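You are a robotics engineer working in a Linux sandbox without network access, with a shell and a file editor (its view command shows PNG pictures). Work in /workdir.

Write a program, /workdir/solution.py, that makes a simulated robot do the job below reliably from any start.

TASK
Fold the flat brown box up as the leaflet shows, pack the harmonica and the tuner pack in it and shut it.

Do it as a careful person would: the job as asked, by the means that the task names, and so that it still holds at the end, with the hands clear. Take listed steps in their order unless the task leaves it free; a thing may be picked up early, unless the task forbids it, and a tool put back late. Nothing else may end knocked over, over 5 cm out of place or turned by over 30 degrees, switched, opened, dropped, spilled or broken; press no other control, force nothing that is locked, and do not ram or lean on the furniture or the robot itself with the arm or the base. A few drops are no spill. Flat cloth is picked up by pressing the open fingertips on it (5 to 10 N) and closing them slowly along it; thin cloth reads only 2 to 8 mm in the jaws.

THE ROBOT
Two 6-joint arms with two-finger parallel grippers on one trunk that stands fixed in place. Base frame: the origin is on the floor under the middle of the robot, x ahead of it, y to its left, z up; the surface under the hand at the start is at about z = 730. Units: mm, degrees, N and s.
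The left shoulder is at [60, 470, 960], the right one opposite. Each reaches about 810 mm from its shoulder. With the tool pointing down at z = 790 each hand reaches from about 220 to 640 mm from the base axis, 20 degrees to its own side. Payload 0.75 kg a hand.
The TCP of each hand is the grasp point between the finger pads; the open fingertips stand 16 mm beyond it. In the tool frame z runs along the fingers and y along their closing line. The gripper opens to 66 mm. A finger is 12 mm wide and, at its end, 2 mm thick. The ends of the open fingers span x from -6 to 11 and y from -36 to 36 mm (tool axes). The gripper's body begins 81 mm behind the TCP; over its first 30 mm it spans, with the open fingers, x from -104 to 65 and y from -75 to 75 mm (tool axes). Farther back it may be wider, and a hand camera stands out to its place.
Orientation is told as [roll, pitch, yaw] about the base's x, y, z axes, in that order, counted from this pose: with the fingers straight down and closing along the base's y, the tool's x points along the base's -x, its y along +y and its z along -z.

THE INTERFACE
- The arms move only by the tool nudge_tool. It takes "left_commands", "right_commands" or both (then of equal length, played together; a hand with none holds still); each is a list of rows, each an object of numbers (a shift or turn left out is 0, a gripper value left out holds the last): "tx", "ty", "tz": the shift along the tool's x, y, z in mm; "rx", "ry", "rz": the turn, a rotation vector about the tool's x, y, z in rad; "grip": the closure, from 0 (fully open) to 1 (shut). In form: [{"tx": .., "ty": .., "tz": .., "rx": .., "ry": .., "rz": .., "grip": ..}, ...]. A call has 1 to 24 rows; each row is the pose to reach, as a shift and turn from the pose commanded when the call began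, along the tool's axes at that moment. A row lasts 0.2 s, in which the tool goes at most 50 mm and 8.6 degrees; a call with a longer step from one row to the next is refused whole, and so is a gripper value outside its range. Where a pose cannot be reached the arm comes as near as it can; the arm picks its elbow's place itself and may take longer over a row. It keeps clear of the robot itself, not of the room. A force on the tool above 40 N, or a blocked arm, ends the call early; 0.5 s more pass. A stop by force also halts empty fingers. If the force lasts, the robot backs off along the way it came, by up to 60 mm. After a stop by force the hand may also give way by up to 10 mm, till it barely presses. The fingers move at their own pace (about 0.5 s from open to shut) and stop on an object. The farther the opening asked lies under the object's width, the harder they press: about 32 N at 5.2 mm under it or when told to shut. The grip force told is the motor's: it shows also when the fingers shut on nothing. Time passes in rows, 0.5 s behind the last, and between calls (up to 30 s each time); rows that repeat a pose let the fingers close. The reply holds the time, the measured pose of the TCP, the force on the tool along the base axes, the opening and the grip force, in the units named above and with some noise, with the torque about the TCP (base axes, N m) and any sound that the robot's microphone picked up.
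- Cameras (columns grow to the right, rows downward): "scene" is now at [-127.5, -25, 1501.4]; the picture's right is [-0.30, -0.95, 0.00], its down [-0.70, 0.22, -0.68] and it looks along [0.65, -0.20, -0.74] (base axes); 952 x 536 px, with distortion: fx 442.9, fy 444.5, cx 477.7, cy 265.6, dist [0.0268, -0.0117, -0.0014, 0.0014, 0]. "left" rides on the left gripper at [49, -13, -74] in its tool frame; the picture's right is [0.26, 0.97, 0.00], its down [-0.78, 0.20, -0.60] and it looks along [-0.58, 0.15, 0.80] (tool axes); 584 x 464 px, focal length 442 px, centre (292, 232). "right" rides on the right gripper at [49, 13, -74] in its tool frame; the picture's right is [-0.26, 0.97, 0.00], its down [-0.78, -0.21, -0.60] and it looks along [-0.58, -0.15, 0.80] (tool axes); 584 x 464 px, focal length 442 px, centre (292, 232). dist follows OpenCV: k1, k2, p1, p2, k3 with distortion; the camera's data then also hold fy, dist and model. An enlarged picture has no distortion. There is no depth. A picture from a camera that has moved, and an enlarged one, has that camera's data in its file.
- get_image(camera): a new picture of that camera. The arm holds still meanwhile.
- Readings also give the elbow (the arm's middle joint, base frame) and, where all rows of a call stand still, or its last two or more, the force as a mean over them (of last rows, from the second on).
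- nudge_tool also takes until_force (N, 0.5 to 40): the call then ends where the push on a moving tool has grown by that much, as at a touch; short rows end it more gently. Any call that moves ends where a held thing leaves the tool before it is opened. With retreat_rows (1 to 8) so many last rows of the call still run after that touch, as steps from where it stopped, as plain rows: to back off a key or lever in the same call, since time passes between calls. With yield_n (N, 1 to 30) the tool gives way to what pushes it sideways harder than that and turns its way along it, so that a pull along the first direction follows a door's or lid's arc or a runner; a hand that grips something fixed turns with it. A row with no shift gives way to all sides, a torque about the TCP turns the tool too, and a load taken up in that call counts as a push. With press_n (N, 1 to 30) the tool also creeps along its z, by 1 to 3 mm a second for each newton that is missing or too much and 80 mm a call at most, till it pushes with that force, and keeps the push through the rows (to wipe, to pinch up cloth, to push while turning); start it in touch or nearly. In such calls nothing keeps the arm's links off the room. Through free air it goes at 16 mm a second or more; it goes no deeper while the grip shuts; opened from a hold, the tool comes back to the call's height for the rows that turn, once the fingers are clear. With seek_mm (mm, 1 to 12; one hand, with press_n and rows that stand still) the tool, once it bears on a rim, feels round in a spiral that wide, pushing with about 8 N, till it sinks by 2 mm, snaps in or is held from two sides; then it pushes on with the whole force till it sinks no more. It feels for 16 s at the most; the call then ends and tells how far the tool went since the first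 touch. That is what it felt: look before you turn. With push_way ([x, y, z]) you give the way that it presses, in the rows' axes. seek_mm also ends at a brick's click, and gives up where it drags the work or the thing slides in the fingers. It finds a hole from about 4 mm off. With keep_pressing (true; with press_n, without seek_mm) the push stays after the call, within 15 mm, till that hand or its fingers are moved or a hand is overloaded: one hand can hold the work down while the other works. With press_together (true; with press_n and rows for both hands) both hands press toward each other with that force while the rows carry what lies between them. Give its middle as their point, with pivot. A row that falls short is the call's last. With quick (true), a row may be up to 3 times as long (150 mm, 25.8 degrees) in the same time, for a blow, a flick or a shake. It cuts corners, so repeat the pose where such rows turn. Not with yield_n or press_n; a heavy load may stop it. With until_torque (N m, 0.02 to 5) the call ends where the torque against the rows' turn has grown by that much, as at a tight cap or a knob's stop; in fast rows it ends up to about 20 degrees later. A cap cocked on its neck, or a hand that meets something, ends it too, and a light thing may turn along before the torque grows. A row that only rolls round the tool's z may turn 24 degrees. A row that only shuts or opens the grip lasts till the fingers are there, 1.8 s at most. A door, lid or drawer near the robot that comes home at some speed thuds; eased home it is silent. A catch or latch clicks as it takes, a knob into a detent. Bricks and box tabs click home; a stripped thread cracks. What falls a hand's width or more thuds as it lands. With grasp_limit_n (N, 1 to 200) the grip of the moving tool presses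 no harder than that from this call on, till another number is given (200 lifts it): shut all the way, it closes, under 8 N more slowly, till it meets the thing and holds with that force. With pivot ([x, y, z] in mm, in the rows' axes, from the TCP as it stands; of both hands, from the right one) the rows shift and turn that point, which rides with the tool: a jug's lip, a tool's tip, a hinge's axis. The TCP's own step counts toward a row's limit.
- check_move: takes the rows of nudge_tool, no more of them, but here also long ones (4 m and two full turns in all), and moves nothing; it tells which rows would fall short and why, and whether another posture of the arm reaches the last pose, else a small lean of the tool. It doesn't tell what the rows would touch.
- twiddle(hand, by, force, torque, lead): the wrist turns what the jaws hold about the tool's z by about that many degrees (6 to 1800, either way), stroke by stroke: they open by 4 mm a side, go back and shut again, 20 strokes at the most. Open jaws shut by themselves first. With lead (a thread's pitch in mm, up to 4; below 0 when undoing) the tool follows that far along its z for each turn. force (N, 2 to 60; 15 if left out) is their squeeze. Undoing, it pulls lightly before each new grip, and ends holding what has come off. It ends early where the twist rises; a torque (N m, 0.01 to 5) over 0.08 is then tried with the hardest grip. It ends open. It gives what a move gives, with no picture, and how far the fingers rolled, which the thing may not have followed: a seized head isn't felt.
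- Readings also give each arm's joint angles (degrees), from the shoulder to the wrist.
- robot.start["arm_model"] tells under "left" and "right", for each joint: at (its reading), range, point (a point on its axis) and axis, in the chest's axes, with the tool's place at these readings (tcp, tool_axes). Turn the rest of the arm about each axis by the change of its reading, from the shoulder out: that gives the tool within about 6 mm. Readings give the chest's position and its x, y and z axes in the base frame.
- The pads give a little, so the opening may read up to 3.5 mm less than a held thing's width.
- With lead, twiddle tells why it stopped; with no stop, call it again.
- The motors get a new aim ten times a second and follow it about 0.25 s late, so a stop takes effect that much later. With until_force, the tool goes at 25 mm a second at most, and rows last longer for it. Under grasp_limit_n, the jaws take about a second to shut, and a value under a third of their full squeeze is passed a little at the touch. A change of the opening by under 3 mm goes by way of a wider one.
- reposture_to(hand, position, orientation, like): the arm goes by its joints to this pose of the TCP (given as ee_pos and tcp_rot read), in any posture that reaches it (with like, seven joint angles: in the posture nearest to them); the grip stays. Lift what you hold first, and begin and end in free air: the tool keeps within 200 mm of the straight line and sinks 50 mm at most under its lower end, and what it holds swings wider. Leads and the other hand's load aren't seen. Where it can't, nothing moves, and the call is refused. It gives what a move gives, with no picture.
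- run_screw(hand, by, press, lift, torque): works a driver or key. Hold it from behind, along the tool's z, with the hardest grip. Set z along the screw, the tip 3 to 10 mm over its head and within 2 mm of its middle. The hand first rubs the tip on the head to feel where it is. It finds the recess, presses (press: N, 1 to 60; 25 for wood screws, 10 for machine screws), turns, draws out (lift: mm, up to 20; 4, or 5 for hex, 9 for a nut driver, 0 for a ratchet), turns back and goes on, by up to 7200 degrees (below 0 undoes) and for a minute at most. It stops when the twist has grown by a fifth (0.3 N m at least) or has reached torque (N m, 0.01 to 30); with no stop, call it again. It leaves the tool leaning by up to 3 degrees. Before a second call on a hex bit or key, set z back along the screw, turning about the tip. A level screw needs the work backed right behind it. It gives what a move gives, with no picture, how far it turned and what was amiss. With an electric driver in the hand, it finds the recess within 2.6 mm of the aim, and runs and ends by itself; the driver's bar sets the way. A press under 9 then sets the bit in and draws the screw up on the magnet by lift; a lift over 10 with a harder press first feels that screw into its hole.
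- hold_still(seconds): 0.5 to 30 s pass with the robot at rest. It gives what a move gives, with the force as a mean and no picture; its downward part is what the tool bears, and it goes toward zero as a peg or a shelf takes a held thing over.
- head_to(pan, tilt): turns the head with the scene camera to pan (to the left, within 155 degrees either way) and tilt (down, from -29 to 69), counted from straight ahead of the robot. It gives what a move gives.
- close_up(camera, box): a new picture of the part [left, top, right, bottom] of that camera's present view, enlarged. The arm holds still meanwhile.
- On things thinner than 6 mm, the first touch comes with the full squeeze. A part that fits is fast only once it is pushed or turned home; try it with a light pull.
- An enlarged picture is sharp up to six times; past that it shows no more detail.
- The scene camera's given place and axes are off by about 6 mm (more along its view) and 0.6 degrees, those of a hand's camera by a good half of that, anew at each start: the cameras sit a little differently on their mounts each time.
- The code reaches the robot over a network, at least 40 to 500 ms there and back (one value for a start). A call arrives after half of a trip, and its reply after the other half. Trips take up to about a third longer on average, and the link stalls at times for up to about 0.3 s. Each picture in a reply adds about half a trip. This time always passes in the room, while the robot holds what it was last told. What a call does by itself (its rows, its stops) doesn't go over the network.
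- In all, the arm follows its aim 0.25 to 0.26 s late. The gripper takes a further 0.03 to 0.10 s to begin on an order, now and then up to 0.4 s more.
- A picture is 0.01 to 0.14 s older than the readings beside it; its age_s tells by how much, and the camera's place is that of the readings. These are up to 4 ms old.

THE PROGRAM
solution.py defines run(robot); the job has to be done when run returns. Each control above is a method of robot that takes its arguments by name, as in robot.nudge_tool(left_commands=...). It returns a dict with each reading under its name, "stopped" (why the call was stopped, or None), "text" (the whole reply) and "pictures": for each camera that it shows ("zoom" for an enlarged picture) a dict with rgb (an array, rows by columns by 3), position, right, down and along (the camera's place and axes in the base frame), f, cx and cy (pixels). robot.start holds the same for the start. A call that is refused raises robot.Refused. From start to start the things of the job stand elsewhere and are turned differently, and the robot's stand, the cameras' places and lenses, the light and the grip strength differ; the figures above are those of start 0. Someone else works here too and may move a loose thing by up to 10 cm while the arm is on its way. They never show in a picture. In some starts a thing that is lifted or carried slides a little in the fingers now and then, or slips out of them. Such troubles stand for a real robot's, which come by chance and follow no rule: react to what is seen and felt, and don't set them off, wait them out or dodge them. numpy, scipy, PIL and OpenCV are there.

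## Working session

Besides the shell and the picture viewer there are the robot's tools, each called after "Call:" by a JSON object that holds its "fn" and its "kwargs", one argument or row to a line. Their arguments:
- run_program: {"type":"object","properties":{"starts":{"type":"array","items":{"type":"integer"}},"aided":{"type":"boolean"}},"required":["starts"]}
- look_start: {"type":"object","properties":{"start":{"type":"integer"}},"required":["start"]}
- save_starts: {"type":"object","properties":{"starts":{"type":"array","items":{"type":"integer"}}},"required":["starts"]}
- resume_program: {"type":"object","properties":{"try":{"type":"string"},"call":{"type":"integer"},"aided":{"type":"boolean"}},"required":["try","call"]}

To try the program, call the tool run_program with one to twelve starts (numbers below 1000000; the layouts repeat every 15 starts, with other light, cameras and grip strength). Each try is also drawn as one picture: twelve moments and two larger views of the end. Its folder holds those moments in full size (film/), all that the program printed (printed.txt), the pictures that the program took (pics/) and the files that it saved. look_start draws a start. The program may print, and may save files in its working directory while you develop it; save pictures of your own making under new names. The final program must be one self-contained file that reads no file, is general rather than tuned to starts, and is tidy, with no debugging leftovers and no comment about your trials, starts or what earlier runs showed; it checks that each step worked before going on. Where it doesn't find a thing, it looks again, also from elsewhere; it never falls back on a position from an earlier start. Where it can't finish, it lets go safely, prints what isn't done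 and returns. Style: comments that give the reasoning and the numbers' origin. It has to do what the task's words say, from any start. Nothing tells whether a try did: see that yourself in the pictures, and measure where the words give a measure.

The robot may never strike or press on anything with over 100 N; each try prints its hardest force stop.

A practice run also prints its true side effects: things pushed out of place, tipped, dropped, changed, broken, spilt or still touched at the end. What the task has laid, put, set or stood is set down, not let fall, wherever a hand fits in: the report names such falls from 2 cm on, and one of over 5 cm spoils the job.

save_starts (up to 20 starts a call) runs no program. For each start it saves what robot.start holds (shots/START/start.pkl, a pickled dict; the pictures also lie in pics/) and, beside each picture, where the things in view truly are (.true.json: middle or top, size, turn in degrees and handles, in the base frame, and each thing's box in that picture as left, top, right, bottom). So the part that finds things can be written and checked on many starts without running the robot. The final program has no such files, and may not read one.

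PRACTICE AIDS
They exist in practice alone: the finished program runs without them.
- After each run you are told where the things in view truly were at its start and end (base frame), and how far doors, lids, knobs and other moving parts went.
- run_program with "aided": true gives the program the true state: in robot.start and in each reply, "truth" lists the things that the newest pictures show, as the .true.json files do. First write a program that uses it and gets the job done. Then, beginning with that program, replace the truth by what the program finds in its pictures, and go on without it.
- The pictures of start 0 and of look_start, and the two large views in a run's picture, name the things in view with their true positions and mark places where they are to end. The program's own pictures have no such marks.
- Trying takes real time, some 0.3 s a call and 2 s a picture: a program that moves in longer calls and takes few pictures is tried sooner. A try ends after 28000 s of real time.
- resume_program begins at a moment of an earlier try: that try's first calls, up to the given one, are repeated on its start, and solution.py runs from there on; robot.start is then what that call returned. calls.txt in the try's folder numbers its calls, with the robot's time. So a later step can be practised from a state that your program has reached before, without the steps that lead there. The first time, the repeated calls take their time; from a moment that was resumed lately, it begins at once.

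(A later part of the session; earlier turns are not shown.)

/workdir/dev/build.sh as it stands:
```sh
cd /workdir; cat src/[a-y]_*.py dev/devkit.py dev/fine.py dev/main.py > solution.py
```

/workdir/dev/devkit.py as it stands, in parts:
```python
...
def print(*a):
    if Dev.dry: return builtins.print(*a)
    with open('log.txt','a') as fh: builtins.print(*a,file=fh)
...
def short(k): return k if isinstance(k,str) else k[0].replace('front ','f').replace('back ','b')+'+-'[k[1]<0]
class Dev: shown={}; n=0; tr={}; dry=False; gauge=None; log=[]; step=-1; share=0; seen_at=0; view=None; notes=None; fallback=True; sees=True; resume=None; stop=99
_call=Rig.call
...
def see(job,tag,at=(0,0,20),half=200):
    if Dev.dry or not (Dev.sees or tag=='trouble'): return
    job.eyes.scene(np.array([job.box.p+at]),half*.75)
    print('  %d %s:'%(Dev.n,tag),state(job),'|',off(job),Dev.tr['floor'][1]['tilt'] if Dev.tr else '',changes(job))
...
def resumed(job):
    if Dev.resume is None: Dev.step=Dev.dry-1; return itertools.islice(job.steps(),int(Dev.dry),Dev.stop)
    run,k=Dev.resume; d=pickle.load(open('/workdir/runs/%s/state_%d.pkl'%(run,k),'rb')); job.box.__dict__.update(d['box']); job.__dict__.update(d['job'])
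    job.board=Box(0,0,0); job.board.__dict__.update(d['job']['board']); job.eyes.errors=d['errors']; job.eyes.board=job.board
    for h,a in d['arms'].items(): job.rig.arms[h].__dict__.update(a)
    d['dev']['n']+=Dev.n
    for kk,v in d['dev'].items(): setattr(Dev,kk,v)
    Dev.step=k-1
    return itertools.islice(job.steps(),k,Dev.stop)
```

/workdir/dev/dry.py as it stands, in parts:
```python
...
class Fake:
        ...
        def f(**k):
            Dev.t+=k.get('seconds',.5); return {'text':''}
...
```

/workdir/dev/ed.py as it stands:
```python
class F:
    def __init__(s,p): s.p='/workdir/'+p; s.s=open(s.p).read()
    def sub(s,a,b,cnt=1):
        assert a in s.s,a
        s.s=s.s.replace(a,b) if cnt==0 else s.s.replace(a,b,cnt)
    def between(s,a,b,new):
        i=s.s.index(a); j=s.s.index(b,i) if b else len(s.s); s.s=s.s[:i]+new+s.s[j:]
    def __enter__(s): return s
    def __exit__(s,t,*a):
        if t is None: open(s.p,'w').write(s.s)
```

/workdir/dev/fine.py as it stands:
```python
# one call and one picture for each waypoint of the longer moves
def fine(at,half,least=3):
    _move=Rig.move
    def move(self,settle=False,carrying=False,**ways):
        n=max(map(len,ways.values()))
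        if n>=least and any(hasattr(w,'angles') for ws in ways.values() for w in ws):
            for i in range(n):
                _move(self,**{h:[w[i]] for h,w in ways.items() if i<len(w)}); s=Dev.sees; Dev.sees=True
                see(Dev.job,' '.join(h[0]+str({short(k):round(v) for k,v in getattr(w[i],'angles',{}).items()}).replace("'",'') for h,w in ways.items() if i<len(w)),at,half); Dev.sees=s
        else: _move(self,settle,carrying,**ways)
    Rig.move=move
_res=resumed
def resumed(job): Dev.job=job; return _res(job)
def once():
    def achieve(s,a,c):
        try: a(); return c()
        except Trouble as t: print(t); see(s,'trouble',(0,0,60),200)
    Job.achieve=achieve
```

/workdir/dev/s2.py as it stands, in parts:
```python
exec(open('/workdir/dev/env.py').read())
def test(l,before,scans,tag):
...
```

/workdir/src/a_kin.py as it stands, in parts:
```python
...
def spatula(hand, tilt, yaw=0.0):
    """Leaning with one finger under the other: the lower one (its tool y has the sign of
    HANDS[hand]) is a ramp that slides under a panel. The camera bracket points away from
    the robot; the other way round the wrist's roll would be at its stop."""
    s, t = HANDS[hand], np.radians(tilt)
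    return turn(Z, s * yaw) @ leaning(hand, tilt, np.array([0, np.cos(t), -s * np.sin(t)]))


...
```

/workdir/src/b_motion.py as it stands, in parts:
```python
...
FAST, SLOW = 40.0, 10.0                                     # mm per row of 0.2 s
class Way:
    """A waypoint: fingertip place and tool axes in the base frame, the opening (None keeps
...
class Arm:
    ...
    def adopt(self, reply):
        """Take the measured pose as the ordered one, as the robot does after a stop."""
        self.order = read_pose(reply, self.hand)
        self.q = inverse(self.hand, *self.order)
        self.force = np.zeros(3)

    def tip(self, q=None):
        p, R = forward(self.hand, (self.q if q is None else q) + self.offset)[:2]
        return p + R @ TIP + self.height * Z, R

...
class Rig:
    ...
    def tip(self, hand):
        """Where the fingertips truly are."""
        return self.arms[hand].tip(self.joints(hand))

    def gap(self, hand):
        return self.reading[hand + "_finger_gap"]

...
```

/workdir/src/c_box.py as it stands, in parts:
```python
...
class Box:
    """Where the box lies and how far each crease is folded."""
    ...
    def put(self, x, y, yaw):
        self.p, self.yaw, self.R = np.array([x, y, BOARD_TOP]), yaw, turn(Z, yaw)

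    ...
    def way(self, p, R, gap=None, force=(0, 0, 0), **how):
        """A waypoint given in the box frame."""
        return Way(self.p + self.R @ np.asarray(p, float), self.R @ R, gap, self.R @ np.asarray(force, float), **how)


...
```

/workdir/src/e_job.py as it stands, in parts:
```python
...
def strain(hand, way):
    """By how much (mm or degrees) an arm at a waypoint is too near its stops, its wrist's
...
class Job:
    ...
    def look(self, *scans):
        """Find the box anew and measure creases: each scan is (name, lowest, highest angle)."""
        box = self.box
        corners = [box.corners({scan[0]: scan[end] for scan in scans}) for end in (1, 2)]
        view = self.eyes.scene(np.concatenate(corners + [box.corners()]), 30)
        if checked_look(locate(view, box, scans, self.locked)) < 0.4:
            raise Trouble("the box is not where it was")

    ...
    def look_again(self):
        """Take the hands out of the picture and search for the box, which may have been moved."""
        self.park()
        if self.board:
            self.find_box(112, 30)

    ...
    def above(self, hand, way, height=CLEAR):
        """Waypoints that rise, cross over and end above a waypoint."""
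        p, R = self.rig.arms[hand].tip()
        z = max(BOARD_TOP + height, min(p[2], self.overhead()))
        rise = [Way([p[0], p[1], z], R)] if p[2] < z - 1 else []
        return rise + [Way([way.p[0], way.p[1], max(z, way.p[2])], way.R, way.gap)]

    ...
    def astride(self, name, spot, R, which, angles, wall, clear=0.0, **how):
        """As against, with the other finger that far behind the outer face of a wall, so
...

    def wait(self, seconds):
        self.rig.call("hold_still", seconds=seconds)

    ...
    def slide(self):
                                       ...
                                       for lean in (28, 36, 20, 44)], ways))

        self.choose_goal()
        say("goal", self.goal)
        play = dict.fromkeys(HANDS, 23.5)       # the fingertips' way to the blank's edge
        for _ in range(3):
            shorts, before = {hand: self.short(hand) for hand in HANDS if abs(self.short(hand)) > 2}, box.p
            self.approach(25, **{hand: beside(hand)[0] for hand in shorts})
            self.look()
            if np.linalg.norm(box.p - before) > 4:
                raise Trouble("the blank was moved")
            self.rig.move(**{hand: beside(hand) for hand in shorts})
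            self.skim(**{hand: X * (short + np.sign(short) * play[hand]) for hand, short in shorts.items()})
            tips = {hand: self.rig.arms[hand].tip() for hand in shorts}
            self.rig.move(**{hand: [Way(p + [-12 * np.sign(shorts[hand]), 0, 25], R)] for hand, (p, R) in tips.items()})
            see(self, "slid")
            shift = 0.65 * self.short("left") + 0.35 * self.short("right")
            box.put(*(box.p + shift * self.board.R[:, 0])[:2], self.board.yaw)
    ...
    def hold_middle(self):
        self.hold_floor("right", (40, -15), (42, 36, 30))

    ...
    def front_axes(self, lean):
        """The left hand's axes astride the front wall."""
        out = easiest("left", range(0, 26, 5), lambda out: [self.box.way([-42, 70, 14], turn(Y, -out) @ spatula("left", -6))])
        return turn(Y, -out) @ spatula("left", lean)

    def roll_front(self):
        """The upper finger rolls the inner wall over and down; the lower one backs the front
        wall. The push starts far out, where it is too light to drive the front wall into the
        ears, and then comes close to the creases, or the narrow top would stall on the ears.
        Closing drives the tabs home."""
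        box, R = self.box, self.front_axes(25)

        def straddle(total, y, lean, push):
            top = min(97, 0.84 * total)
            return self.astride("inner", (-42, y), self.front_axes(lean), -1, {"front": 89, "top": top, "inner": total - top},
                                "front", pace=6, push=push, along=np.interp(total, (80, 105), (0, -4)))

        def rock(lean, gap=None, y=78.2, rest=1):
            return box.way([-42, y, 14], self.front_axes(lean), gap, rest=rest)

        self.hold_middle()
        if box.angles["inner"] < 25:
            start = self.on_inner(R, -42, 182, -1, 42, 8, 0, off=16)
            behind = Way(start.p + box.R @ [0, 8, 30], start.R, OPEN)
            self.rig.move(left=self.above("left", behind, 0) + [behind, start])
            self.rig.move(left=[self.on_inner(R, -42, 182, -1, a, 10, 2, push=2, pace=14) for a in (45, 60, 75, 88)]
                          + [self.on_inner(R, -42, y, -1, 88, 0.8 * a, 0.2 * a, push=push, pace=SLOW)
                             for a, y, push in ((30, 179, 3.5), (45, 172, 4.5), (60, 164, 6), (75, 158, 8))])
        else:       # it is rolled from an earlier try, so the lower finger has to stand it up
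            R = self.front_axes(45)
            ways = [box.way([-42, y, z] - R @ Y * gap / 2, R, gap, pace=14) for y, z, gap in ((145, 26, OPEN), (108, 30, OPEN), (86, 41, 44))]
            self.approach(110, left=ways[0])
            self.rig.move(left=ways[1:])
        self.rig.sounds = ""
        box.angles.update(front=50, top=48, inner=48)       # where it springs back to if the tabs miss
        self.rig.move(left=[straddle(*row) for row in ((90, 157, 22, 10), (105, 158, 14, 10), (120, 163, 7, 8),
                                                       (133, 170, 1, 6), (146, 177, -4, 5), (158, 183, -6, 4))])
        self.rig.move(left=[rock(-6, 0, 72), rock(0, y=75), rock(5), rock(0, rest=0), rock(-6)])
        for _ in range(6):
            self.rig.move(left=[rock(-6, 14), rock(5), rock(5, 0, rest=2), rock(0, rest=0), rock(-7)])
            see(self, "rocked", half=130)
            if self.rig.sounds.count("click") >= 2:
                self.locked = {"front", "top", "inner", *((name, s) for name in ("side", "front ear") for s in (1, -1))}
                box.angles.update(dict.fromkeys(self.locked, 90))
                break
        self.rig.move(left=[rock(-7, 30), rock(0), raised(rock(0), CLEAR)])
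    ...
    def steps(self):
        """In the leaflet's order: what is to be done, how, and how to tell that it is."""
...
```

```bash
cd /workdir; cat > /tmp/e.py <<'E'
exec(open('/workdir/dev/ed.py').read())
with F('src/e_job.py') as f:
    f.between('    def roll_front(self):','        self.rig.move(left=[rock(-6, 0, 72)','''    def roll_front(self):
        """The upper finger rolls the inner wall over and down; the lower one backs the front
        wall, which would else fall back and let the inner wall jam on the ears. The push starts
        far out, where it is too light to drive the front wall into the ears, and then comes close
        to the creases, or the narrow top would stall on them. Closing drives the tabs home."""
        box, rest = self.box, max(12, self.box.angles["top"] + self.box.angles["inner"])

        def straddle(front, total, push=0.0, off=0.0, pace=6):
            """Total is the sum of the two angles at the top."""
            total = max(total, rest)
            top = min(97, 0.84 * total)
            y = np.interp(total, (20, 45, 60, 75, 105, 120, 158), (182, 172, 164, 160, 160, 164, 183))
            lean = np.interp(total, (12, 45, 60, 90, 120, 150), (25, 48, 40, 22, 7, -6))
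            return self.astride("inner", (-42, y), self.front_axes(lean), -1, {"front": front, "top": top, "inner": total - top},
                                "front", off + np.interp(total, (12, 45), (40, 0)), push=push, off=off, pace=pace,
                                along=np.interp(total, (50, 105), (0, -4)))

        def rock(lean, gap=None, y=78.2, rest=1):
            return box.way([-42, y, 14], self.front_axes(lean), gap, rest=rest)

        self.hold_middle()
        start = straddle(box.angles["front"] - 3, 0, off=16, pace=FAST)
        behind = Way(start.p + box.R @ [0, 8, 30], start.R, start.gap)
        self.rig.move(left=self.above("left", behind, 0) + [behind, start])
        self.rig.move(left=[straddle(a, 0, 2, pace=14) for a in np.linspace(box.angles["front"], 88, 4)])
        self.rig.sounds = ""
        box.angles.update(front=50, top=48, inner=48)       # where it springs back to if the tabs miss
        self.rig.move(left=[straddle(89, *row) for row in ((30, 3.5), (45, 4.5), (60, 6), (75, 8), (90, 9), (105, 9),
                                                           (120, 8), (133, 6), (146, 5), (158, 4))])
''')
    f.sub('''        self.look()
        return bool(self.locked)''','''        self.look(*[("front", 25, 92), ("inner", -40, 100)] * (not self.locked))
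        return bool(self.locked)''')
with F('dev/devkit.py') as f:
    f.sub("    Dev.step=k-1\n    return itertools.islice(job.steps(),k,Dev.stop)","    Dev.step=k-1\n    if Dev.after: Dev.after(job)\n    return itertools.islice(job.steps(),k,Dev.stop)")
    f.sub("resume=None; stop=99","resume=None; stop=99; after=None")
E
python3 /tmp/e.py; sh dev/build.sh; cat dev/dryall.sh dev/drymain.py
cat > dev/show.sh <<'E'
cut -c1-230 /workdir/runs/$1*/log.txt | sed 's/R\[.*g0 |//; s/ \[[-0-9. ]*\] 0 / | /' | grep -v "l{}"
E
```

```text
cd /workdir; (python3 dev/dry.py 0,1,2,3,4,5,6 $1 > /tmp/a.txt 2>&1 & python3 dev/dry.py 7,8,9,10,11,12,13,14 $1 > /tmp/b.txt 2>&1; wait); cat /tmp/a.txt /tmp/b.txt | python3 dev/drysum.py
def run(robot):
    job=begin(robot); stage('survey')
    for l,r in POSES: job.rig.move(left=[job.gaze('left',*l)],right=[job.gaze('right',*r)])
POSES=((((70, 130), spatula("left", 35)), ((70, -270), spatula("right", 40))),
                            (((-80, 130), leaning("left", 25, -X)), ((-70, -160), leaning("right", 8))),
                            (((60, 110), spatula("left", 0)), ((80, -150), spatula("right", 10))),
                            (((-70, 110), leaning("left", 12)), ((-80, -270), leaning("right", 25, X))))
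```

Call:
{"fn": "resume_program", "kwargs": {
  "try": "052_start26",
  "call": 83,
  "aided": true
}}

```text
start 26: the program ran to its end; ended at 240 s after 41 calls; force stops 0; side effects: gear box is still touched; picture: runs/054_start26/film.png
truly, at the start (base frame, mm): flat brown box middle [357.0, -40.0, 739.0], turned 178.0 degrees; harmonica middle [293.0, 250.0, 748.0], turned -42.0 degrees; flat brown box inside top [356.0, -42.0, 741.0], turned 178.0 degrees; tuner pack middle [395.0, -497.0, 749.0], turned -176.0 degrees; flat brown box right front ear middle [247.0, 71.0, 739.0], turned to -0.0 degrees (shut 90.0, open 0.0); flat brown box right side middle [243.0, -37.0, 739.0], turned to -0.0 degrees (shut 90.0, open 0.0); flat brown box front wall middle [360.0, 68.0, 739.0], turned to -0.0 degrees (shut 90.0, open 0.0); flat brown box wall top middle [361.0, 98.0, 739.0], turned to -0.0 degrees (shut 90.0, open 0.0); flat brown box inner wall middle [362.0, 127.0, 739.0], turned to -0.0 degrees (shut 90.0, open 0.0); flat brown box back wall middle [353.0, -149.0, 739.0], turned to -0.0 degrees (shut 90.0, open 0.0); flat brown box right back ear middle [240.0, -144.0, 739.0], turned to 0.0 degrees (shut 90.0, open 0.0); flat brown box lid middle [349.0, -252.0, 739.0], turned to 0.0 degrees (shut 90.0, open 0.0); flat brown box right lid wing middle [247.0, -251.0, 739.0], turned to 0.0 degrees (shut 90.0, open 0.0); black work board middle [354.0, -118.0, 734.0], turned -92.0 degrees; flat brown box left front ear middle [473.0, 63.0, 739.0], turned to -0.0 degrees (shut 90.0, open 0.0); flat brown box left side middle [470.0, -44.0, 739.0], turned to -0.0 degrees (shut 90.0, open 0.0)
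truly, at the end (base frame, mm): flat brown box middle [389.0, -35.0, 739.0], turned -179.0 degrees; harmonica middle [293.0, 250.0, 748.0], turned -42.0 degrees; flat brown box inside top [389.0, -36.0, 741.0], turned -179.0 degrees; tuner pack middle [395.0, -496.0, 749.0], turned -176.0 degrees; flat brown box left side middle [475.0, -34.0, 766.0], turned to 90.1 degrees (shut 90.0, open 0.0); flat brown box wall top middle [388.0, 44.0, 793.0], turned to 81.2 degrees (shut 90.0, open 0.0); flat brown box right front ear middle [331.0, 43.0, 766.0], turned to 89.6 degrees (shut 90.0, open 0.0); flat brown box inner wall middle [388.0, 40.0, 767.0], turned to 97.9 degrees (shut 90.0, open 0.0); flat brown box front wall middle [388.0, 47.0, 766.0], turned to 89.5 degrees (shut 90.0, open 0.0); flat brown box back wall middle [390.0, -143.0, 740.0], turned to 0.5 degrees (shut 90.0, open 0.0); flat brown box left back ear middle [488.0, -139.0, 766.0], turned to -22.3 degrees (shut 90.0, open 0.0); black work board middle [354.0, -118.0, 734.0], turned -92.0 degrees; flat brown box left front ear middle [445.0, 44.0, 766.0], turned to 89.6 degrees (shut 90.0, open 0.0); flat brown box right side middle [303.0, -36.0, 766.0], turned to 90.2 degrees (shut 90.0, open 0.0); flat brown box right back ear middle [288.0, -139.0, 766.0], turned to -31.7 degrees (shut 90.0, open 0.0); flat brown box lid middle [391.0, -246.0, 740.0], turned to -0.6 degrees (shut 90.0, open 0.0)
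truly, parts that move: flat brown box right front ear turns from 90 (shut) to 0 (open) degrees: -0 at the start, -0 to 93.1 on the way, 89.6 at the end; flat brown box right side turns from 90 (shut) to 0 (open) degrees: -0 at the start, -0 to 90.3 on the way, 90.2 at the end; flat brown box front wall turns from 90 (shut) to 0 (open) degrees: -0 at the start, -0 to 90.5 on the way, 89.5 at the end; flat brown box wall top turns from 90 (shut) to 0 (open) degrees: -0 at the start, -0 to 98.3 on the way, 81.2 at the end; flat brown box inner wall turns from 90 (shut) to 0 (open) degrees: -0 at the start, -0 to 100.5 on the way, 97.9 at the end; flat brown box back wall turns from 90 (shut) to 0 (open) degrees: -0 at the start, -0 to 0.5 on the way, 0.5 at the end; flat brown box right back ear turns from 90 (shut) to 0 (open) degrees: 0 at the start, -31.8 to 0 on the way, -31.7 at the end; flat brown box lid turns from 90 (shut) to 0 (open) degrees: 0 at the start, -0.6 to 0 on the way, -0.6 at the end
```

```bash
cd /workdir; sh dev/show.sh 054
```

```text
== 8 roll the front wall over and lock it: call 85 t 199
  91 l{front: 40, top: 12, inner: 2}: L[-44 200 45] e[-2 2 -1] F[-2 2 1] g60  | 
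  93 l{front: 43, top: 12, inner: 2}: L[-43 172 66] e[-1 -1 3] F[-1 1 -3] g43  | 
  95 l{front: 58, top: 12, inner: 2}: L[-43 148 83] e[-1 -1 3] F[-1 1 -2] g44  | front 60
  97 l{front: 73, top: 12, inner: 2}: L[-42 122 89] e[0 -1 0] F[0 1 0] g47  | front 74, top 13
  99 l{front: 88, top: 12, inner: 2}: L[-44 100 88] e[-2 1 -2] F[-2 3 1] g52  | front 87, fear+ 89
  101 l{front: 89, top: 25, inner: 5}: L[-44 80 80] e[-2 -2 1] F[0 0 4] g47  | fear- 90, front 90, top 21, inner 8
  103 l{front: 89, top: 38, inner: 7}: L[-44 68 70] e[-2 -3 1] F[1 1 7] g39  | top 31, inner 12
  105 l{front: 89, top: 50, inner: 10}: L[-45 69 62] e[-3 -2 1] F[-1 2 6] g34  | top 44
  107 l{front: 89, top: 63, inner: 12}: L[-44 70 56] e[-2 -2 -1] F[-1 2 8] g30  | fear- 93, top 62, fear+ 92
  109 l{front: 89, top: 76, inner: 14}: L[-44 71 48] e[-2 0 -4] F[0 1 5] g29  | fear- 90, side- 89, front 88, top 89, fear+ 89
  111 l{front: 89, top: 88, inner: 17}: L[-44 70 44] e[-2 0 -5] F[-1 2 9] g28  | front 90, top 98
  113 l{front: 89, top: 97, inner: 23}: L[-46 70 37] e[-4 0 -6] F[-2 0 6] g29  | inner 31
  115 l{front: 89, top: 97, inner: 36}: L[-46 70 28] e[-4 1 -7] F[-2 1 4] g31  | inner 45
  117 l{front: 89, top: 97, inner: 49}: L[-45 72 20] e[-3 3 -6] F[-2 2 4] g30  | inner 57
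  119 l{front: 89, top: 97, inner: 61}: L[-44 71 14] e[-2 0 -3] F[-3 2 5] g26  | inner 62
   # 120 heard: click, click
  122 rocked: L[-40 79 14] e[2 1 0] F[-5 7 4] g9  | top 81, inner 99
 124 look 0.84 moved [0.2 0.6] err [0.2 0.1 0. ]  |  
The box is folded, packed and shut.
```

```bash
cd /workdir; ls runs | tail -3; grep -n "def straddle" -A3 src/e_job.py | head; cat > dev/main.py <<'E'
Dev.resume=('044_start18',8); once(); Dev.stop=9; fine((0,80,50),90)
E
sh dev/build.sh
```

```text
052_start29
053_start26
054_start26
488:        def straddle(front, total, push=0.0, off=0.0, pace=6):
489-            """Total is the sum of the two angles at the top."""
490-            total = max(total, rest)
491-            top = min(97, 0.84 * total)
```

Call:
{"fn": "resume_program", "kwargs": {
  "try": "044_start18",
  "call": 80,
  "aided": true
}}

```text
start 18: the program ran to its end; ended at 172 s after 34 calls; force stops 1, the hardest at 42 N; side effects: gear box is still touched; gear box inner is still touched; picture: runs/055_start18/film.png
truly, at the start (base frame, mm): flat brown box middle [456.0, 15.0, 739.0], turned -179.0 degrees; harmonica middle [407.0, 301.0, 748.0], turned 162.0 degrees; flat brown box inside top [456.0, 13.0, 741.0], turned -179.0 degrees; tuner pack middle [517.0, -376.0, 749.0], turned -168.0 degrees; flat brown box right front ear middle [342.0, 121.0, 739.0], turned to -0.0 degrees (shut 90.0, open 0.0); flat brown box right lid wing middle [356.0, -201.0, 739.0], turned to 0.0 degrees (shut 90.0, open 0.0); flat brown box lid middle [459.0, -197.0, 739.0], turned to 0.0 degrees (shut 90.0, open 0.0); flat brown box right side middle [343.0, 13.0, 739.0], turned to -0.0 degrees (shut 90.0, open 0.0); flat brown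 box right back ear middle [345.0, -94.0, 739.0], turned to 0.0 degrees (shut 90.0, open 0.0); flat brown box front wall middle [455.0, 123.0, 739.0], turned to -0.0 degrees (shut 90.0, open 0.0); flat brown box wall top middle [454.0, 153.0, 739.0], turned to -0.0 degrees (shut 90.0, open 0.0); flat brown box inner wall middle [454.0, 182.0, 739.0], turned to -0.0 degrees (shut 90.0, open 0.0); flat brown box lid flap middle [460.0, -295.0, 739.0], turned to 0.0 degrees (shut 90.0, open 0.0); flat brown box back wall middle [458.0, -94.0, 739.0], turned to -0.0 degrees (shut 90.0, open 0.0); black work board middle [457.0, -63.0, 734.0], turned -89.0 degrees; flat brown box left lid wing middle [561.0, -199.0, 739.0], turned to 0.0 degrees (shut 90.0, open 0.0)
truly, at the end (base frame, mm): flat brown box middle [435.0, 16.0, 739.0], turned 177.0 degrees; harmonica middle [407.0, 301.0, 748.0], turned 162.0 degrees; flat brown box inside top [434.0, 14.0, 741.0], turned 177.0 degrees; tuner pack middle [517.0, -376.0, 749.0], turned -168.0 degrees; flat brown box wall top middle [439.0, 92.0, 794.0], turned to 58.4 degrees (shut 90.0, open 0.0); flat brown box inner wall middle [437.0, 63.0, 795.0], turned to 32.0 degrees (shut 90.0, open 0.0); flat brown box right front ear middle [377.0, 87.0, 769.0], turned to 111.7 degrees (shut 90.0, open 0.0); flat brown box left side middle [523.0, 10.0, 766.0], turned to 84.4 degrees (shut 90.0, open 0.0); black work board middle [457.0, -63.0, 734.0], turned -89.0 degrees; flat brown box front wall middle [439.0, 96.0, 766.0], turned to 92.1 degrees (shut 90.0, open 0.0); flat brown box left front ear middle [501.0, 77.0, 768.0], turned to 116.8 degrees (shut 90.0, open 0.0); flat brown box right side middle [346.0, 21.0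, 766.0], turned to 84.4 degrees (shut 90.0, open 0.0); flat brown box back wall middle [428.0, -92.0, 740.0], turned to 0.1 degrees (shut 90.0, open 0.0); flat brown box left back ear middle [520.0, -97.0, 766.0], turned to -6.0 degrees (shut 90.0, open 0.0); flat brown box right back ear middle [334.0, -86.0, 765.0], turned to -10.1 degrees (shut 90.0, open 0.0); flat brown box lid middle [422.0, -195.0, 740.0], turned to -0.1 degrees (shut 90.0, open 0.0)
truly, parts that move: flat brown box right front ear turns from 90 (shut) to 0 (open) degrees: -0 at the start, -24.6 to 163.1 on the way, 111.7 at the end; flat brown box right lid wing turns from 90 (shut) to 0 (open) degrees: 0 at the start, 0 to 0.1 on the way, 0.1 at the end; flat brown box lid turns from 90 (shut) to 0 (open) degrees: 0 at the start, -0.3 to 0.1 on the way, -0.1 at the end; flat brown box right side turns from 90 (shut) to 0 (open) degrees: -0 at the start, -0 to 145.1 on the way, 84.4 at the end; flat brown box right back ear turns from 90 (shut) to 0 (open) degrees: 0 at the start, -24.5 to 0.1 on the way, -10.1 at the end; flat brown box front wall turns from 90 (shut) to 0 (open) degrees: -0 at the start, -0 to 92.9 on the way, 92.1 at the end; flat brown box wall top turns from 90 (shut) to 0 (open) degrees: -0 at the start, -0 to 64 on the way, 58.4 at the end; flat brown box inner wall turns from 90 (shut) to 0 (open) degrees: -0 at the start, -0.1 to 35.3 on the way, 32 at the end
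```

```bash
cd /workdir; sh dev/show.sh 055
```

```text
== 8 roll the front wall over and lock it: call 82 t 150
  88 l{front: 40, top: 11, inner: 2}: L[-41 199 46] e[1 -1 2] F[0 0 1] g60  | 
  90 l{front: 43, top: 11, inner: 2}: L[-42 171 65] e[0 -3 3] F[-1 1 -3] g42  | front 47
  92 l{front: 58, top: 11, inner: 2}: L[-42 148 83] e[0 -3 3] F[1 0 -4] g44  | front 61
  94 l{front: 73, top: 11, inner: 2}: L[-42 124 90] e[-1 -1 1] F[-4 2 1] g48  | front 74, top 11
  96 l{front: 88, top: 11, inner: 2}: L[-42 99 91] e[0 -2 1] F[-3 4 1] g52  | front 88, fear+ 89
  98 l{front: 89, top: 25, inner: 5}: L[-43 78 81] e[-1 -4 1] F[0 1 3] g47  | fear- 92, front 91, top 21, inner 9, fear+ 92
  100 l{front: 89, top: 38, inner: 7}: L[-43 66 72] e[-1 -5 3] F[0 2 6] g39  | fear- 98, top 30, inner 12, fear+ 100
  102 l{front: 89, top: 50, inner: 10}: L[-43 66 68] e[-2 -5 7] F[1 2 3] g33  | fear- 102, top 37, fear+ 105
  104 l{front: 89, top: 63, inner: 12}: L[-43 66 64] e[-2 -6 7] F[-2 4 14] g29  | top 47, fear+ 107
  106 l{front: 89, top: 76, inner: 14}: L[-44 64 62] e[-2 -7 9] F[-5 5 17] g29  | fear- 109, front 93, top 55, fear+ 114
  108 l{front: 89, top: 88, inner: 17}: L[-43 63 60] e[-2 -7 12] F[-7 6 22] g28  | fear- 112, top 64, inner 9, fear+ 116
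  110 l{front: 89, top: 97, inner: 23}: L[-43 62 56] e[-2 -7 14] F[-8 7 25] g31  | top 55, inner 34
  112 l{front: 89, top: 97, inner: 36}: L[-42 62 57] e[-1 -6 22] F[-12 11 30] g31  | 
STOP 113 stopped in row 2 (left hand): the force on the tool passed its limit at 42 N (the readings are from after the stop); the commanded pose is now the mea
stopped in row 2 (left hand): the force on the tool passed its limit at 42 N (the readings are from after the stop); the commanded pose is now the measured one
  114 trouble: L[-43 61 57] e[0 0 0] F[0 0 6] g30  | top 58
Not done: roll the front wall over and lock it.
```

```bash
cd /workdir; cat > /tmp/e.py <<'E'
exec(open('/workdir/dev/ed.py').read())
with F('src/e_job.py') as f:
    f.between('        self.rig.move(left=self.above("left", behind, 0) + [behind, start])\n        self.rig.move(left=[straddle(a','        self.rig.move(left=[rock(-6, 0, 72)','''        self.rig.move(settle=True, left=self.above("left", behind, 0) + [behind, start])
        self.rig.move(left=[straddle(a, 0, 2, pace=14) for a in np.linspace(box.angles["front"], 86, 4)])
        self.rig.sounds = ""
        box.angles.update(front=50, top=48, inner=48)       # where it springs back to if the tabs miss
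        self.follow("left", Y, [straddle(*row) for row in (
            (87, 28, 3.5), (87, 42, 4.5), (86, 54, 6), (85, 66, 7), (85, 78, 8), (86, 90, 9), (88, 105, 9),
            (89, 120, 8), (89, 133, 6), (89, 146, 5), (89, 158, 4))])
''')
    f.sub('''    def wait(self, seconds):''','''    def follow(self, hand, axis, ways):
        """Play waypoints one by one, taking out what the soft arm strays along an axis of the box."""
        axis, lead = self.box.R @ axis, 0.0
        for way in ways:
            self.rig.move(**{hand: [Way(way.p + lead * axis, way.R, way.gap, way.force, way.pace)]})
            see(self, "%s lead %.1f" % (list(way.angles.values()), lead), (0, 80, 50), 90)
            lead = np.clip(lead + 0.8 * (way.p - self.rig.tip(hand)[0]) @ axis, -12, 12)

    def wait(self, seconds):''')
E
python3 /tmp/e.py; cat > dev/main.py <<'E'
Dev.resume=('044_start18',8); once(); Dev.stop=9
E
sh dev/build.sh; sed -i 's/| grep -v "l{}"/| grep -v "l{}" | sed "s,np.float64,,g; s,(the readings.*,,"/' dev/show.sh
```

```text
(no output)
```

Call:
{"fn": "resume_program", "kwargs": {
  "try": "044_start18",
  "call": 80,
  "aided": true
}}

```text
start 18: the program ran to its end; ended at 178 s after 31 calls; force stops 0; side effects: gear box is still touched; picture: runs/056_start18/film.png
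truly, at the start (base frame, mm): flat brown box middle [456.0, 15.0, 739.0], turned -179.0 degrees; harmonica middle [407.0, 301.0, 748.0], turned 162.0 degrees; flat brown box inside top [456.0, 13.0, 741.0], turned -179.0 degrees; tuner pack middle [517.0, -376.0, 749.0], turned -168.0 degrees; flat brown box right front ear middle [342.0, 121.0, 739.0], turned to -0.0 degrees (shut 90.0, open 0.0); flat brown box right lid wing middle [356.0, -201.0, 739.0], turned to 0.0 degrees (shut 90.0, open 0.0); flat brown box lid middle [459.0, -197.0, 739.0], turned to 0.0 degrees (shut 90.0, open 0.0); flat brown box right side middle [343.0, 13.0, 739.0], turned to -0.0 degrees (shut 90.0, open 0.0); flat brown box right back ear middle [345.0, -94.0, 739.0], turned to 0.0 degrees (shut 90.0, open 0.0); flat brown box front wall middle [455.0, 123.0, 739.0], turned to -0.0 degrees (shut 90.0, open 0.0); flat brown box wall top middle [454.0, 153.0, 739.0], turned to -0.0 degrees (shut 90.0, open 0.0); flat brown box inner wall middle [454.0, 182.0, 739.0], turned to -0.0 degrees (shut 90.0, open 0.0); flat brown box lid flap middle [460.0, -295.0, 739.0], turned to 0.0 degrees (shut 90.0, open 0.0); flat brown box back wall middle [458.0, -94.0, 739.0], turned to -0.0 degrees (shut 90.0, open 0.0); black work board middle [457.0, -63.0, 734.0], turned -89.0 degrees; flat brown box left lid wing middle [561.0, -199.0, 739.0], turned to 0.0 degrees (shut 90.0, open 0.0)
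truly, at the end (base frame, mm): flat brown box middle [434.0, 17.0, 739.0], turned 176.0 degrees; harmonica middle [407.0, 301.0, 748.0], turned 162.0 degrees; flat brown box inside top [434.0, 15.0, 741.0], turned 176.0 degrees; tuner pack middle [517.0, -376.0, 749.0], turned -168.0 degrees; flat brown box left side middle [521.0, 11.0, 766.0], turned to 88.8 degrees (shut 90.0, open 0.0); black work board middle [457.0, -63.0, 734.0], turned -89.0 degrees; flat brown box wall top middle [439.0, 95.0, 793.0], turned to 79.7 degrees (shut 90.0, open 0.0); flat brown box right front ear middle [382.0, 99.0, 767.0], turned to 89.6 degrees (shut 90.0, open 0.0); flat brown box inner wall middle [439.0, 91.0, 768.0], turned to 99.4 degrees (shut 90.0, open 0.0); flat brown box front wall middle [440.0, 98.0, 766.0], turned to 89.6 degrees (shut 90.0, open 0.0); flat brown box back wall middle [427.0, -91.0, 739.0], turned to 0.2 degrees (shut 90.0, open 0.0); flat brown box left back ear middle [517.0, -96.0, 766.0], turned to -6.0 degrees (shut 90.0, open 0.0); flat brown box left front ear middle [497.0, 91.0, 767.0], turned to 89.6 degrees (shut 90.0, open 0.0); flat brown box right side middle [347.0, 22.0, 766.0], turned to 88.8 degrees (shut 90.0, open 0.0); flat brown box right back ear middle [335.0, -84.0, 766.0], turned to -10.1 degrees (shut 90.0, open 0.0); flat brown box lid middle [420.0, -194.0, 740.0], turned to -0.2 degrees (shut 90.0, open 0.0)
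truly, parts that move: flat brown box right front ear turns from 90 (shut) to 0 (open) degrees: -0 at the start, -0 to 96 on the way, 89.6 at the end; flat brown box right lid wing turns from 90 (shut) to 0 (open) degrees: 0 at the start, 0 to 0 on the way, 0 at the end; flat brown box lid turns from 90 (shut) to 0 (open) degrees: 0 at the start, -0.2 to 0 on the way, -0.2 at the end; flat brown box right side turns from 90 (shut) to 0 (open) degrees: -0 at the start, -0 to 90 on the way, 88.8 at the end; flat brown box right back ear turns from 90 (shut) to 0 (open) degrees: 0 at the start, -10.1 to 0 on the way, -10.1 at the end; flat brown box front wall turns from 90 (shut) to 0 (open) degrees: -0 at the start, -0 to 91 on the way, 89.6 at the end; flat brown box wall top turns from 90 (shut) to 0 (open) degrees: -0 at the start, -0 to 97 on the way, 79.7 at the end; flat brown box inner wall turns from 90 (shut) to 0 (open) degrees: -0 at the start, -0 to 100.7 on the way, 99.4 at the end
```

```bash
cd /workdir; sh dev/show.sh 056
```

```text
== 8 roll the front wall over and lock it: call 82 t 150
  86 [87, 23.52, 4.48] lead 0.0: L[-44 83 83] e[-2 -4 2] F[0 2 2] g48  | fear- 92, front 91, top 17, inner 7, fear+ 91
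  88 [87, 35.28, 6.719999999999999] lead 3.3: L[-44 74 74] e[-2 -4 2] F[0 0 4] g38  | top 23, inner 11, fear+ 94
  90 [86, 45.36, 8.64] lead 4.0: L[-45 74 69] e[-3 -4 4] F[-1 2 8] g35  | fear- 95, top 27, fear+ 97
  92 [85, 55.44, 10.560000000000002] lead 4.3: L[-45 74 68] e[-3 -5 6] F[0 2 3] g30  | top 32
  94 [85, 65.52, 12.480000000000004] lead 5.0: L[-46 72 62] e[-4 -8 4] F[-1 1 8] g29  | top 49
  96 [86, 75.6, 14.400000000000006] lead 7.7: L[-46 73 57] e[-5 -7 3] F[-2 0 8] g29  | fear- 93, front 87, top 67, inner 13, fear+ 93
  98 [88, 88.2, 16.799999999999997] lead 7.8: L[-46 75 49] e[-4 -4 0] F[-1 1 8] g29  | fear- 90, side- 90, front 84, top 92, fear+ 89, side+ 90
  100 [89, 97, 23] lead 4.9: L[-45 73 43] e[-3 -1 1] F[-3 1 10] g28  | front 86, top 86, inner 40
  102 [89, 97, 36] lead 2.1: L[-45 69 32] e[-3 -1 -3] F[-4 1 4] g32  | top 90, inner 47
  104 [89, 97, 49] lead 1.5: L[-43 70 24] e[-1 0 -3] F[-3 2 4] g30  | front 89, top 96, inner 53
  106 [89, 97, 61] lead 0.4: L[-42 72 15] e[0 0 -2] F[-4 2 4] g27  | inner 63
   # 107 heard: click, click
  109 rocked: L[-38 79 16] e[4 1 2] F[-4 5 2] g9  | top 80, inner 100
 111 look 0.72 moved [-0.2  0.3] err [ 0.3 -0.6  0.2]  |  
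The box is folded, packed and shut.
```

```bash
cd /workdir; ls runs | tail -2; cat >> dev/fine.py <<'E'
def afresh(**angles):
    def after(job):
        for a in job.rig.arms.values(): a.adopt(job.rig.reading); a.gap=job.rig.gap(a.hand)
        job.box.angles.update(angles)
    Dev.after=after
E
cat > dev/main.py <<'E'
Dev.resume=('052_start26',8); Dev.stop=9; afresh(front=50,top=48,inner=48)
_a=Job.achieve
def achieve(s,a,c):
    s.look_again(); c()
    try: a(); return c()
    except Trouble as t: print(t); see(s,'trouble',(0,0,60),200)
Job.achieve=achieve
E
sh dev/build.sh; sed -i 's/(list(way.angles.values()), lead)/([round(a) for a in way.angles.values()], lead)/' src/e_job.py; sh dev/build.sh
```

```text
055_start18
056_start18
```

Call:
{"fn": "resume_program", "kwargs": {
  "try": "052_start26",
  "call": 90,
  "aided": true
}}

```text
start 26: the program ran to its end; ended at 247 s after 32 calls; force stops 2, the hardest at 46 N; side effects: gear box is still touched; gear box inner is still touched; picture: runs/057_start26/film.png
truly, at the start (base frame, mm): flat brown box middle [357.0, -40.0, 739.0], turned 178.0 degrees; harmonica middle [293.0, 250.0, 748.0], turned -42.0 degrees; flat brown box inside top [356.0, -42.0, 741.0], turned 178.0 degrees; tuner pack middle [395.0, -497.0, 749.0], turned -176.0 degrees; flat brown box right front ear middle [247.0, 71.0, 739.0], turned to -0.0 degrees (shut 90.0, open 0.0); flat brown box right side middle [243.0, -37.0, 739.0], turned to -0.0 degrees (shut 90.0, open 0.0); flat brown box front wall middle [360.0, 68.0, 739.0], turned to -0.0 degrees (shut 90.0, open 0.0); flat brown box wall top middle [361.0, 98.0, 739.0], turned to -0.0 degrees (shut 90.0, open 0.0); flat brown box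 inner wall middle [362.0, 127.0, 739.0], turned to -0.0 degrees (shut 90.0, open 0.0); flat brown box back wall middle [353.0, -149.0, 739.0], turned to -0.0 degrees (shut 90.0, open 0.0); flat brown box right back ear middle [240.0, -144.0, 739.0], turned to 0.0 degrees (shut 90.0, open 0.0); flat brown box lid middle [349.0, -252.0, 739.0], turned to 0.0 degrees (shut 90.0, open 0.0); flat brown box right lid wing middle [247.0, -251.0, 739.0], turned to 0.0 degrees (shut 90.0, open 0.0); black work board middle [354.0, -118.0, 734.0], turned -92.0 degrees; flat brown box left front ear middle [473.0, 63.0, 739.0], turned to -0.0 degrees (shut 90.0, open 0.0); flat brown box left side middle [470.0, -44.0, 739.0], turned to -0.0 degrees (shut 90.0, open 0.0)
truly, at the end (base frame, mm): flat brown box middle [389.0, -56.0, 739.0], turned -176.0 degrees; harmonica middle [293.0, 250.0, 748.0], turned -42.0 degrees; flat brown box inside top [389.0, -58.0, 741.0], turned -176.0 degrees; tuner pack middle [395.0, -496.0, 749.0], turned -176.0 degrees; flat brown box wall top middle [384.0, 21.0, 792.0], turned to 90.7 degrees (shut 90.0, open 0.0); flat brown box right front ear middle [327.0, 18.0, 765.0], turned to 89.6 degrees (shut 90.0, open 0.0); flat brown box inner wall middle [386.0, -7.0, 787.0], turned to 10.6 degrees (shut 90.0, open 0.0); flat brown box left side middle [475.0, -51.0, 766.0], turned to 89.7 degrees (shut 90.0, open 0.0); flat brown box front wall middle [383.0, 25.0, 766.0], turned to 90.0 degrees (shut 90.0, open 0.0); black work board middle [354.0, -118.0, 734.0], turned -92.0 degrees; flat brown box back wall middle [396.0, -164.0, 740.0], turned to 0.3 degrees (shut 90.0, open 0.0); flat brown box right side middle [303.0, -62.0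, 766.0], turned to 91.0 degrees (shut 90.0, open 0.0); flat brown box left back ear middle [493.0, -155.0, 766.0], turned to -22.3 degrees (shut 90.0, open 0.0); flat brown box left front ear middle [441.0, 26.0, 766.0], turned to 89.6 degrees (shut 90.0, open 0.0); flat brown box right back ear middle [295.0, -166.0, 766.0], turned to -31.7 degrees (shut 90.0, open 0.0); flat brown box lid middle [403.0, -267.0, 740.0], turned to -0.4 degrees (shut 90.0, open 0.0)
truly, parts that move: flat brown box right front ear turns from 90 (shut) to 0 (open) degrees: -0 at the start, -0 to 95.3 on the way, 89.6 at the end; flat brown box right side turns from 90 (shut) to 0 (open) degrees: -0 at the start, -0 to 91.7 on the way, 91 at the end; flat brown box front wall turns from 90 (shut) to 0 (open) degrees: -0 at the start, -0 to 90.6 on the way, 90 at the end; flat brown box wall top turns from 90 (shut) to 0 (open) degrees: -0 at the start, -0 to 91.7 on the way, 90.7 at the end; flat brown box inner wall turns from 90 (shut) to 0 (open) degrees: -0 at the start, -0 to 14.2 on the way, 10.6 at the end; flat brown box back wall turns from 90 (shut) to 0 (open) degrees: -0 at the start, -0 to 0.4 on the way, 0.3 at the end; flat brown box right back ear turns from 90 (shut) to 0 (open) degrees: 0 at the start, -31.8 to 0 on the way, -31.7 at the end; flat brown box lid turns from 90 (shut) to 0 (open) degrees: 0 at the start, -0.5 to 0 on the way, -0.4 at the end
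```

```bash
cd /workdir; sh dev/show.sh 057
```

```text
== 8 roll the front wall over and lock it: call 85 t 215
 88 look 0.97 moved [ 0.1 -0.8] err [ 0.5  0.1 -0. ] front=49 inner=9 | front 48, top 49, inner 6 
  93 [87, 46, 9] lead 0.0: L[-42 73 66] e[0 -1 2] F[-2 5 6] g34  | side- 91, front 87, fear+ 89
  95 [87, 46, 9] lead 0.5: L[-42 72 66] e[0 -2 1] F[-1 2 5] g34  | 
  97 [86, 46, 9] lead 1.6: L[-42 72 66] e[0 -4 1] F[3 -2 0] g34  | 
  99 [85, 55, 11] lead 3.1: L[-43 76 63] e[-1 -3 2] F[-1 4 6] g30  | front 84, top 56
  101 [85, 66, 12] lead 2.8: L[-43 73 61] e[-1 -4 4] F[-3 5 11] g28  | front 86, top 61
  103 [86, 76, 14] lead 4.0: L[-43 71 60] e[-1 -6 6] F[-2 4 15] g27  | top 67
  105 [88, 88, 17] lead 5.5: L[-43 69 58] e[-1 -7 9] F[-2 3 19] g27  | front 88, top 72, inner 8
  107 [89, 97, 23] lead 7.0: L[-43 69 56] e[0 -8 14] F[-4 4 23] g27  | top 79
  109 [89, 97, 36] lead 7.4: L[-43 66 55] e[0 -10 20] F[-6 6 26] g31  | fear- 90, top 82
  111 [89, 97, 49] lead 9.2: L[-43 66 53] e[0 -12 26] F[-8 6 30] g31  | front 90, top 86, inner 10
  113 [89, 97, 61] lead 11.8: L[-43 67 53] e[0 -16 36] F[-10  9 36] g28  | 
STOP 114 stopped in row 2 (left hand): the force on the tool passed its limit at 46 N 
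stopped in row 2 (left hand): the force on the tool passed its limit at 46 N 
  115 trouble: L[-42 71 53] e[0 0 0] F[2 -3 7] g21  | top 91
Not done: roll the front wall over and lock it.
```

```bash
cd /workdir; cat > /tmp/t.py <<'E'
exec(open('/workdir/dev/env.py').read())
j=Job.__new__(Job); j.box=box=Box(420,30,0)
for front,total,y in ((87,28,179),(87,42,173),(86,54,167),(85,66,162),(85,78,160),(86,90,160),(88,105,160)):
    o=[]
    for lean in (15,22,30,38,46,54,62):
        R=spatula('left',lean); top=.84*total
        w=j.astride("inner",(-42,y),R,-1,{"front":front,"top":top,"inner":total-top},"front",0)
        lo=w.p-box.p+R[:,1]*w.gap/2; o.append('%d: z%.0f g%.0f'%(lean,lo[2],w.gap))
    print(total,' | '.join(o))
for lean in (46,54,62):
  for b in ((385,-40),(385,120),(430,-60),(430,110),(460,60)):
    box.put(*b,0); print(lean,b,round(strain('left',box.way([-42,70,65],spatula('left',lean)))),end='; ')
  print()
E
python3 /tmp/t.py
```

```text
28 15: z91 g20 | 22: z88 g21 | 30: z85 g22 | 38: z82 g22 | 46: z77 g26 | 54: z71 g30 | 62: z62 g38
42 15: z80 g25 | 22: z76 g26 | 30: z72 g28 | 38: z68 g29 | 46: z62 g33 | 54: z53 g41 | 62: z42 g50
54 15: z71 g26 | 22: z67 g27 | 30: z63 g29 | 38: z59 g30 | 46: z52 g35 | 54: z44 g41 | 62: z33 g50
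66 15: z64 g26 | 22: z60 g26 | 30: z56 g28 | 38: z51 g30 | 46: z46 g34 | 54: z39 g39 | 62: z29 g47
78 15: z58 g26 | 22: z54 g27 | 30: z50 g28 | 38: z46 g31 | 46: z40 g34 | 54: z33 g39 | 62: z23 g47
90 15: z52 g27 | 22: z49 g28 | 30: z44 g30 | 38: z39 g32 | 46: z33 g36 | 54: z26 g42 | 62: z15 g51
105 15: z45 g27 | 22: z41 g28 | 30: z37 g30 | 38: z32 g33 | 46: z25 g37 | 54: z17 g43 | 62: z5 g53
46 (385, -40) -12; 46 (385, 120) -23; 46 (430, -60) -15; 46 (430, 110) -24; 46 (460, 60) -23; 
54 (385, -40) -18; 54 (385, 120) -30; 54 (430, -60) -19; 54 (430, 110) -31; 54 (460, 60) -29; 
62 (385, -40) -27; 62 (385, 120) -39; 62 (430, -60) -26; 62 (430, 110) -39; 62 (460, 60) -36; 
```

```bash
cd /workdir; cat > /tmp/e.py <<'E'
exec(open('/workdir/dev/ed.py').read())
with F('src/e_job.py') as f:
    f.between('        def straddle(front, total','        def rock(lean','''        def straddle(front, total, push=0.0, clear=0.0, off=0.0, pace=6):
            """Total is the sum of the two angles at the top. The hand leans so far that the lower
            fingertip is 10 mm below the front wall's top, or it could come to stand on that."""
            total = max(total, rest)
            top = min(97, 0.84 * total)
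            y = np.interp(total, (20, 45, 60, 75, 105, 120, 158), (182, 172, 164, 160, 160, 164, 183))
            lean = np.interp(total, (12, 40, 66, 90, 120, 150), (30, 58, 49, 34, 10, -6))
            return self.astride("inner", (-42, y), self.front_axes(lean), -1, {"front": front, "top": top, "inner": total - top},
                                "front", clear, push=push, off=off, pace=pace, along=np.interp(total, (50, 105), (0, -4)))

''')
    f.sub("straddle(box.angles[\"front\"] - 3, 0, off=16, pace=FAST)","straddle(box.angles[\"front\"] - 3, 0, clear=36, off=16, pace=FAST)")
    f.sub("straddle(a, 0, 2, pace=14)","straddle(a, 0, 2, 22, pace=14)")
    f.sub("(87, 28, 3.5), (87, 42, 4.5), (86, 54, 6), (85, 66, 7), (85, 78, 8), (86, 90, 9)","(87, 28, 3.5, 14), (86, 42, 4.5, 3), (86, 54, 6), (86, 66, 7), (86, 78, 8), (87, 90, 9)")
E
python3 /tmp/e.py; sh dev/build.sh
```

```text
(no output)
```

Call:
{"fn": "resume_program", "kwargs": {
  "try": "052_start26",
  "call": 90,
  "aided": true
}}

```text
start 26: the program ran to its end; ended at 258 s after 35 calls; force stops 0; side effects: gear box is still touched; picture: runs/058_start26/film.png
truly, at the start (base frame, mm): flat brown box middle [357.0, -40.0, 739.0], turned 178.0 degrees; harmonica middle [293.0, 250.0, 748.0], turned -42.0 degrees; flat brown box inside top [356.0, -42.0, 741.0], turned 178.0 degrees; tuner pack middle [395.0, -497.0, 749.0], turned -176.0 degrees; flat brown box right front ear middle [247.0, 71.0, 739.0], turned to -0.0 degrees (shut 90.0, open 0.0); flat brown box right side middle [243.0, -37.0, 739.0], turned to -0.0 degrees (shut 90.0, open 0.0); flat brown box front wall middle [360.0, 68.0, 739.0], turned to -0.0 degrees (shut 90.0, open 0.0); flat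 brown box wall top middle [361.0, 98.0, 739.0], turned to -0.0 degrees (shut 90.0, open 0.0); flat brown box inner wall middle [362.0, 127.0, 739.0], turned to -0.0 degrees (shut 90.0, open 0.0); flat brown box back wall middle [353.0, -149.0, 739.0], turned to -0.0 degrees (shut 90.0, open 0.0); flat brown box right back ear middle [240.0, -144.0, 739.0], turned to 0.0 degrees (shut 90.0, open 0.0); flat brown box lid middle [349.0, -252.0, 739.0], turned to 0.0 degrees (shut 90.0, open 0.0); flat brown box right lid wing middle [247.0, -251.0, 739.0], turned to 0.0 degrees (shut 90.0, open 0.0); black work board middle [354.0, -118.0, 734.0], turned -92.0 degrees; flat brown box left front ear middle [473.0, 63.0, 739.0], turned to -0.0 degrees (shut 90.0, open 0.0); flat brown box left side middle [470.0, -44.0, 739.0], turned to -0.0 degrees (shut 90.0, open 0.0)
truly, at the end (base frame, mm): flat brown box middle [390.0, -55.0, 739.0], turned -176.0 degrees; harmonica middle [293.0, 250.0, 748.0], turned -42.0 degrees; flat brown box inside top [390.0, -57.0, 741.0], turned -176.0 degrees; tuner pack middle [395.0, -496.0, 749.0], turned -176.0 degrees; flat brown box left side middle [476.0, -49.0, 766.0], turned to 90.1 degrees (shut 90.0, open 0.0); flat brown box wall top middle [385.0, 23.0, 793.0], turned to 81.6 degrees (shut 90.0, open 0.0); flat brown box right front ear middle [328.0, 19.0, 765.0], turned to 89.6 degrees (shut 90.0, open 0.0); flat brown box inner wall middle [385.0, 19.0, 767.0], turned to 97.6 degrees (shut 90.0, open 0.0); flat brown box front wall middle [384.0, 26.0, 766.0], turned to 89.5 degrees (shut 90.0, open 0.0); black work board middle [354.0, -118.0, 734.0], turned -92.0 degrees; flat brown box back wall middle [397.0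, -163.0, 740.0], turned to 0.5 degrees (shut 90.0, open 0.0); flat brown box left back ear middle [494.0, -154.0, 766.0], turned to -22.3 degrees (shut 90.0, open 0.0); flat brown box right side middle [304.0, -61.0, 766.0], turned to 91.0 degrees (shut 90.0, open 0.0); flat brown box right back ear middle [295.0, -165.0, 766.0], turned to -31.7 degrees (shut 90.0, open 0.0); flat brown box lid middle [404.0, -266.0, 740.0], turned to -0.5 degrees (shut 90.0, open 0.0); flat brown box left lid wing middle [506.0, -263.0, 740.0], turned to 0.1 degrees (shut 90.0, open 0.0)
truly, parts that move: flat brown box right front ear turns from 90 (shut) to 0 (open) degrees: -0 at the start, -0 to 90 on the way, 89.6 at the end; flat brown box right side turns from 90 (shut) to 0 (open) degrees: -0 at the start, -0 to 91.1 on the way, 91 at the end; flat brown box front wall turns from 90 (shut) to 0 (open) degrees: -0 at the start, -0 to 90.5 on the way, 89.5 at the end; flat brown box wall top turns from 90 (shut) to 0 (open) degrees: -0 at the start, -0 to 97.5 on the way, 81.6 at the end; flat brown box inner wall turns from 90 (shut) to 0 (open) degrees: -0 at the start, -0 to 100.1 on the way, 97.6 at the end; flat brown box back wall turns from 90 (shut) to 0 (open) degrees: -0 at the start, -0 to 0.5 on the way, 0.5 at the end; flat brown box right back ear turns from 90 (shut) to 0 (open) degrees: 0 at the start, -31.7 to 0 on the way, -31.7 at the end; flat brown box lid turns from 90 (shut) to 0 (open) degrees: 0 at the start, -0.5 to 0 on the way, -0.5 at the end
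```

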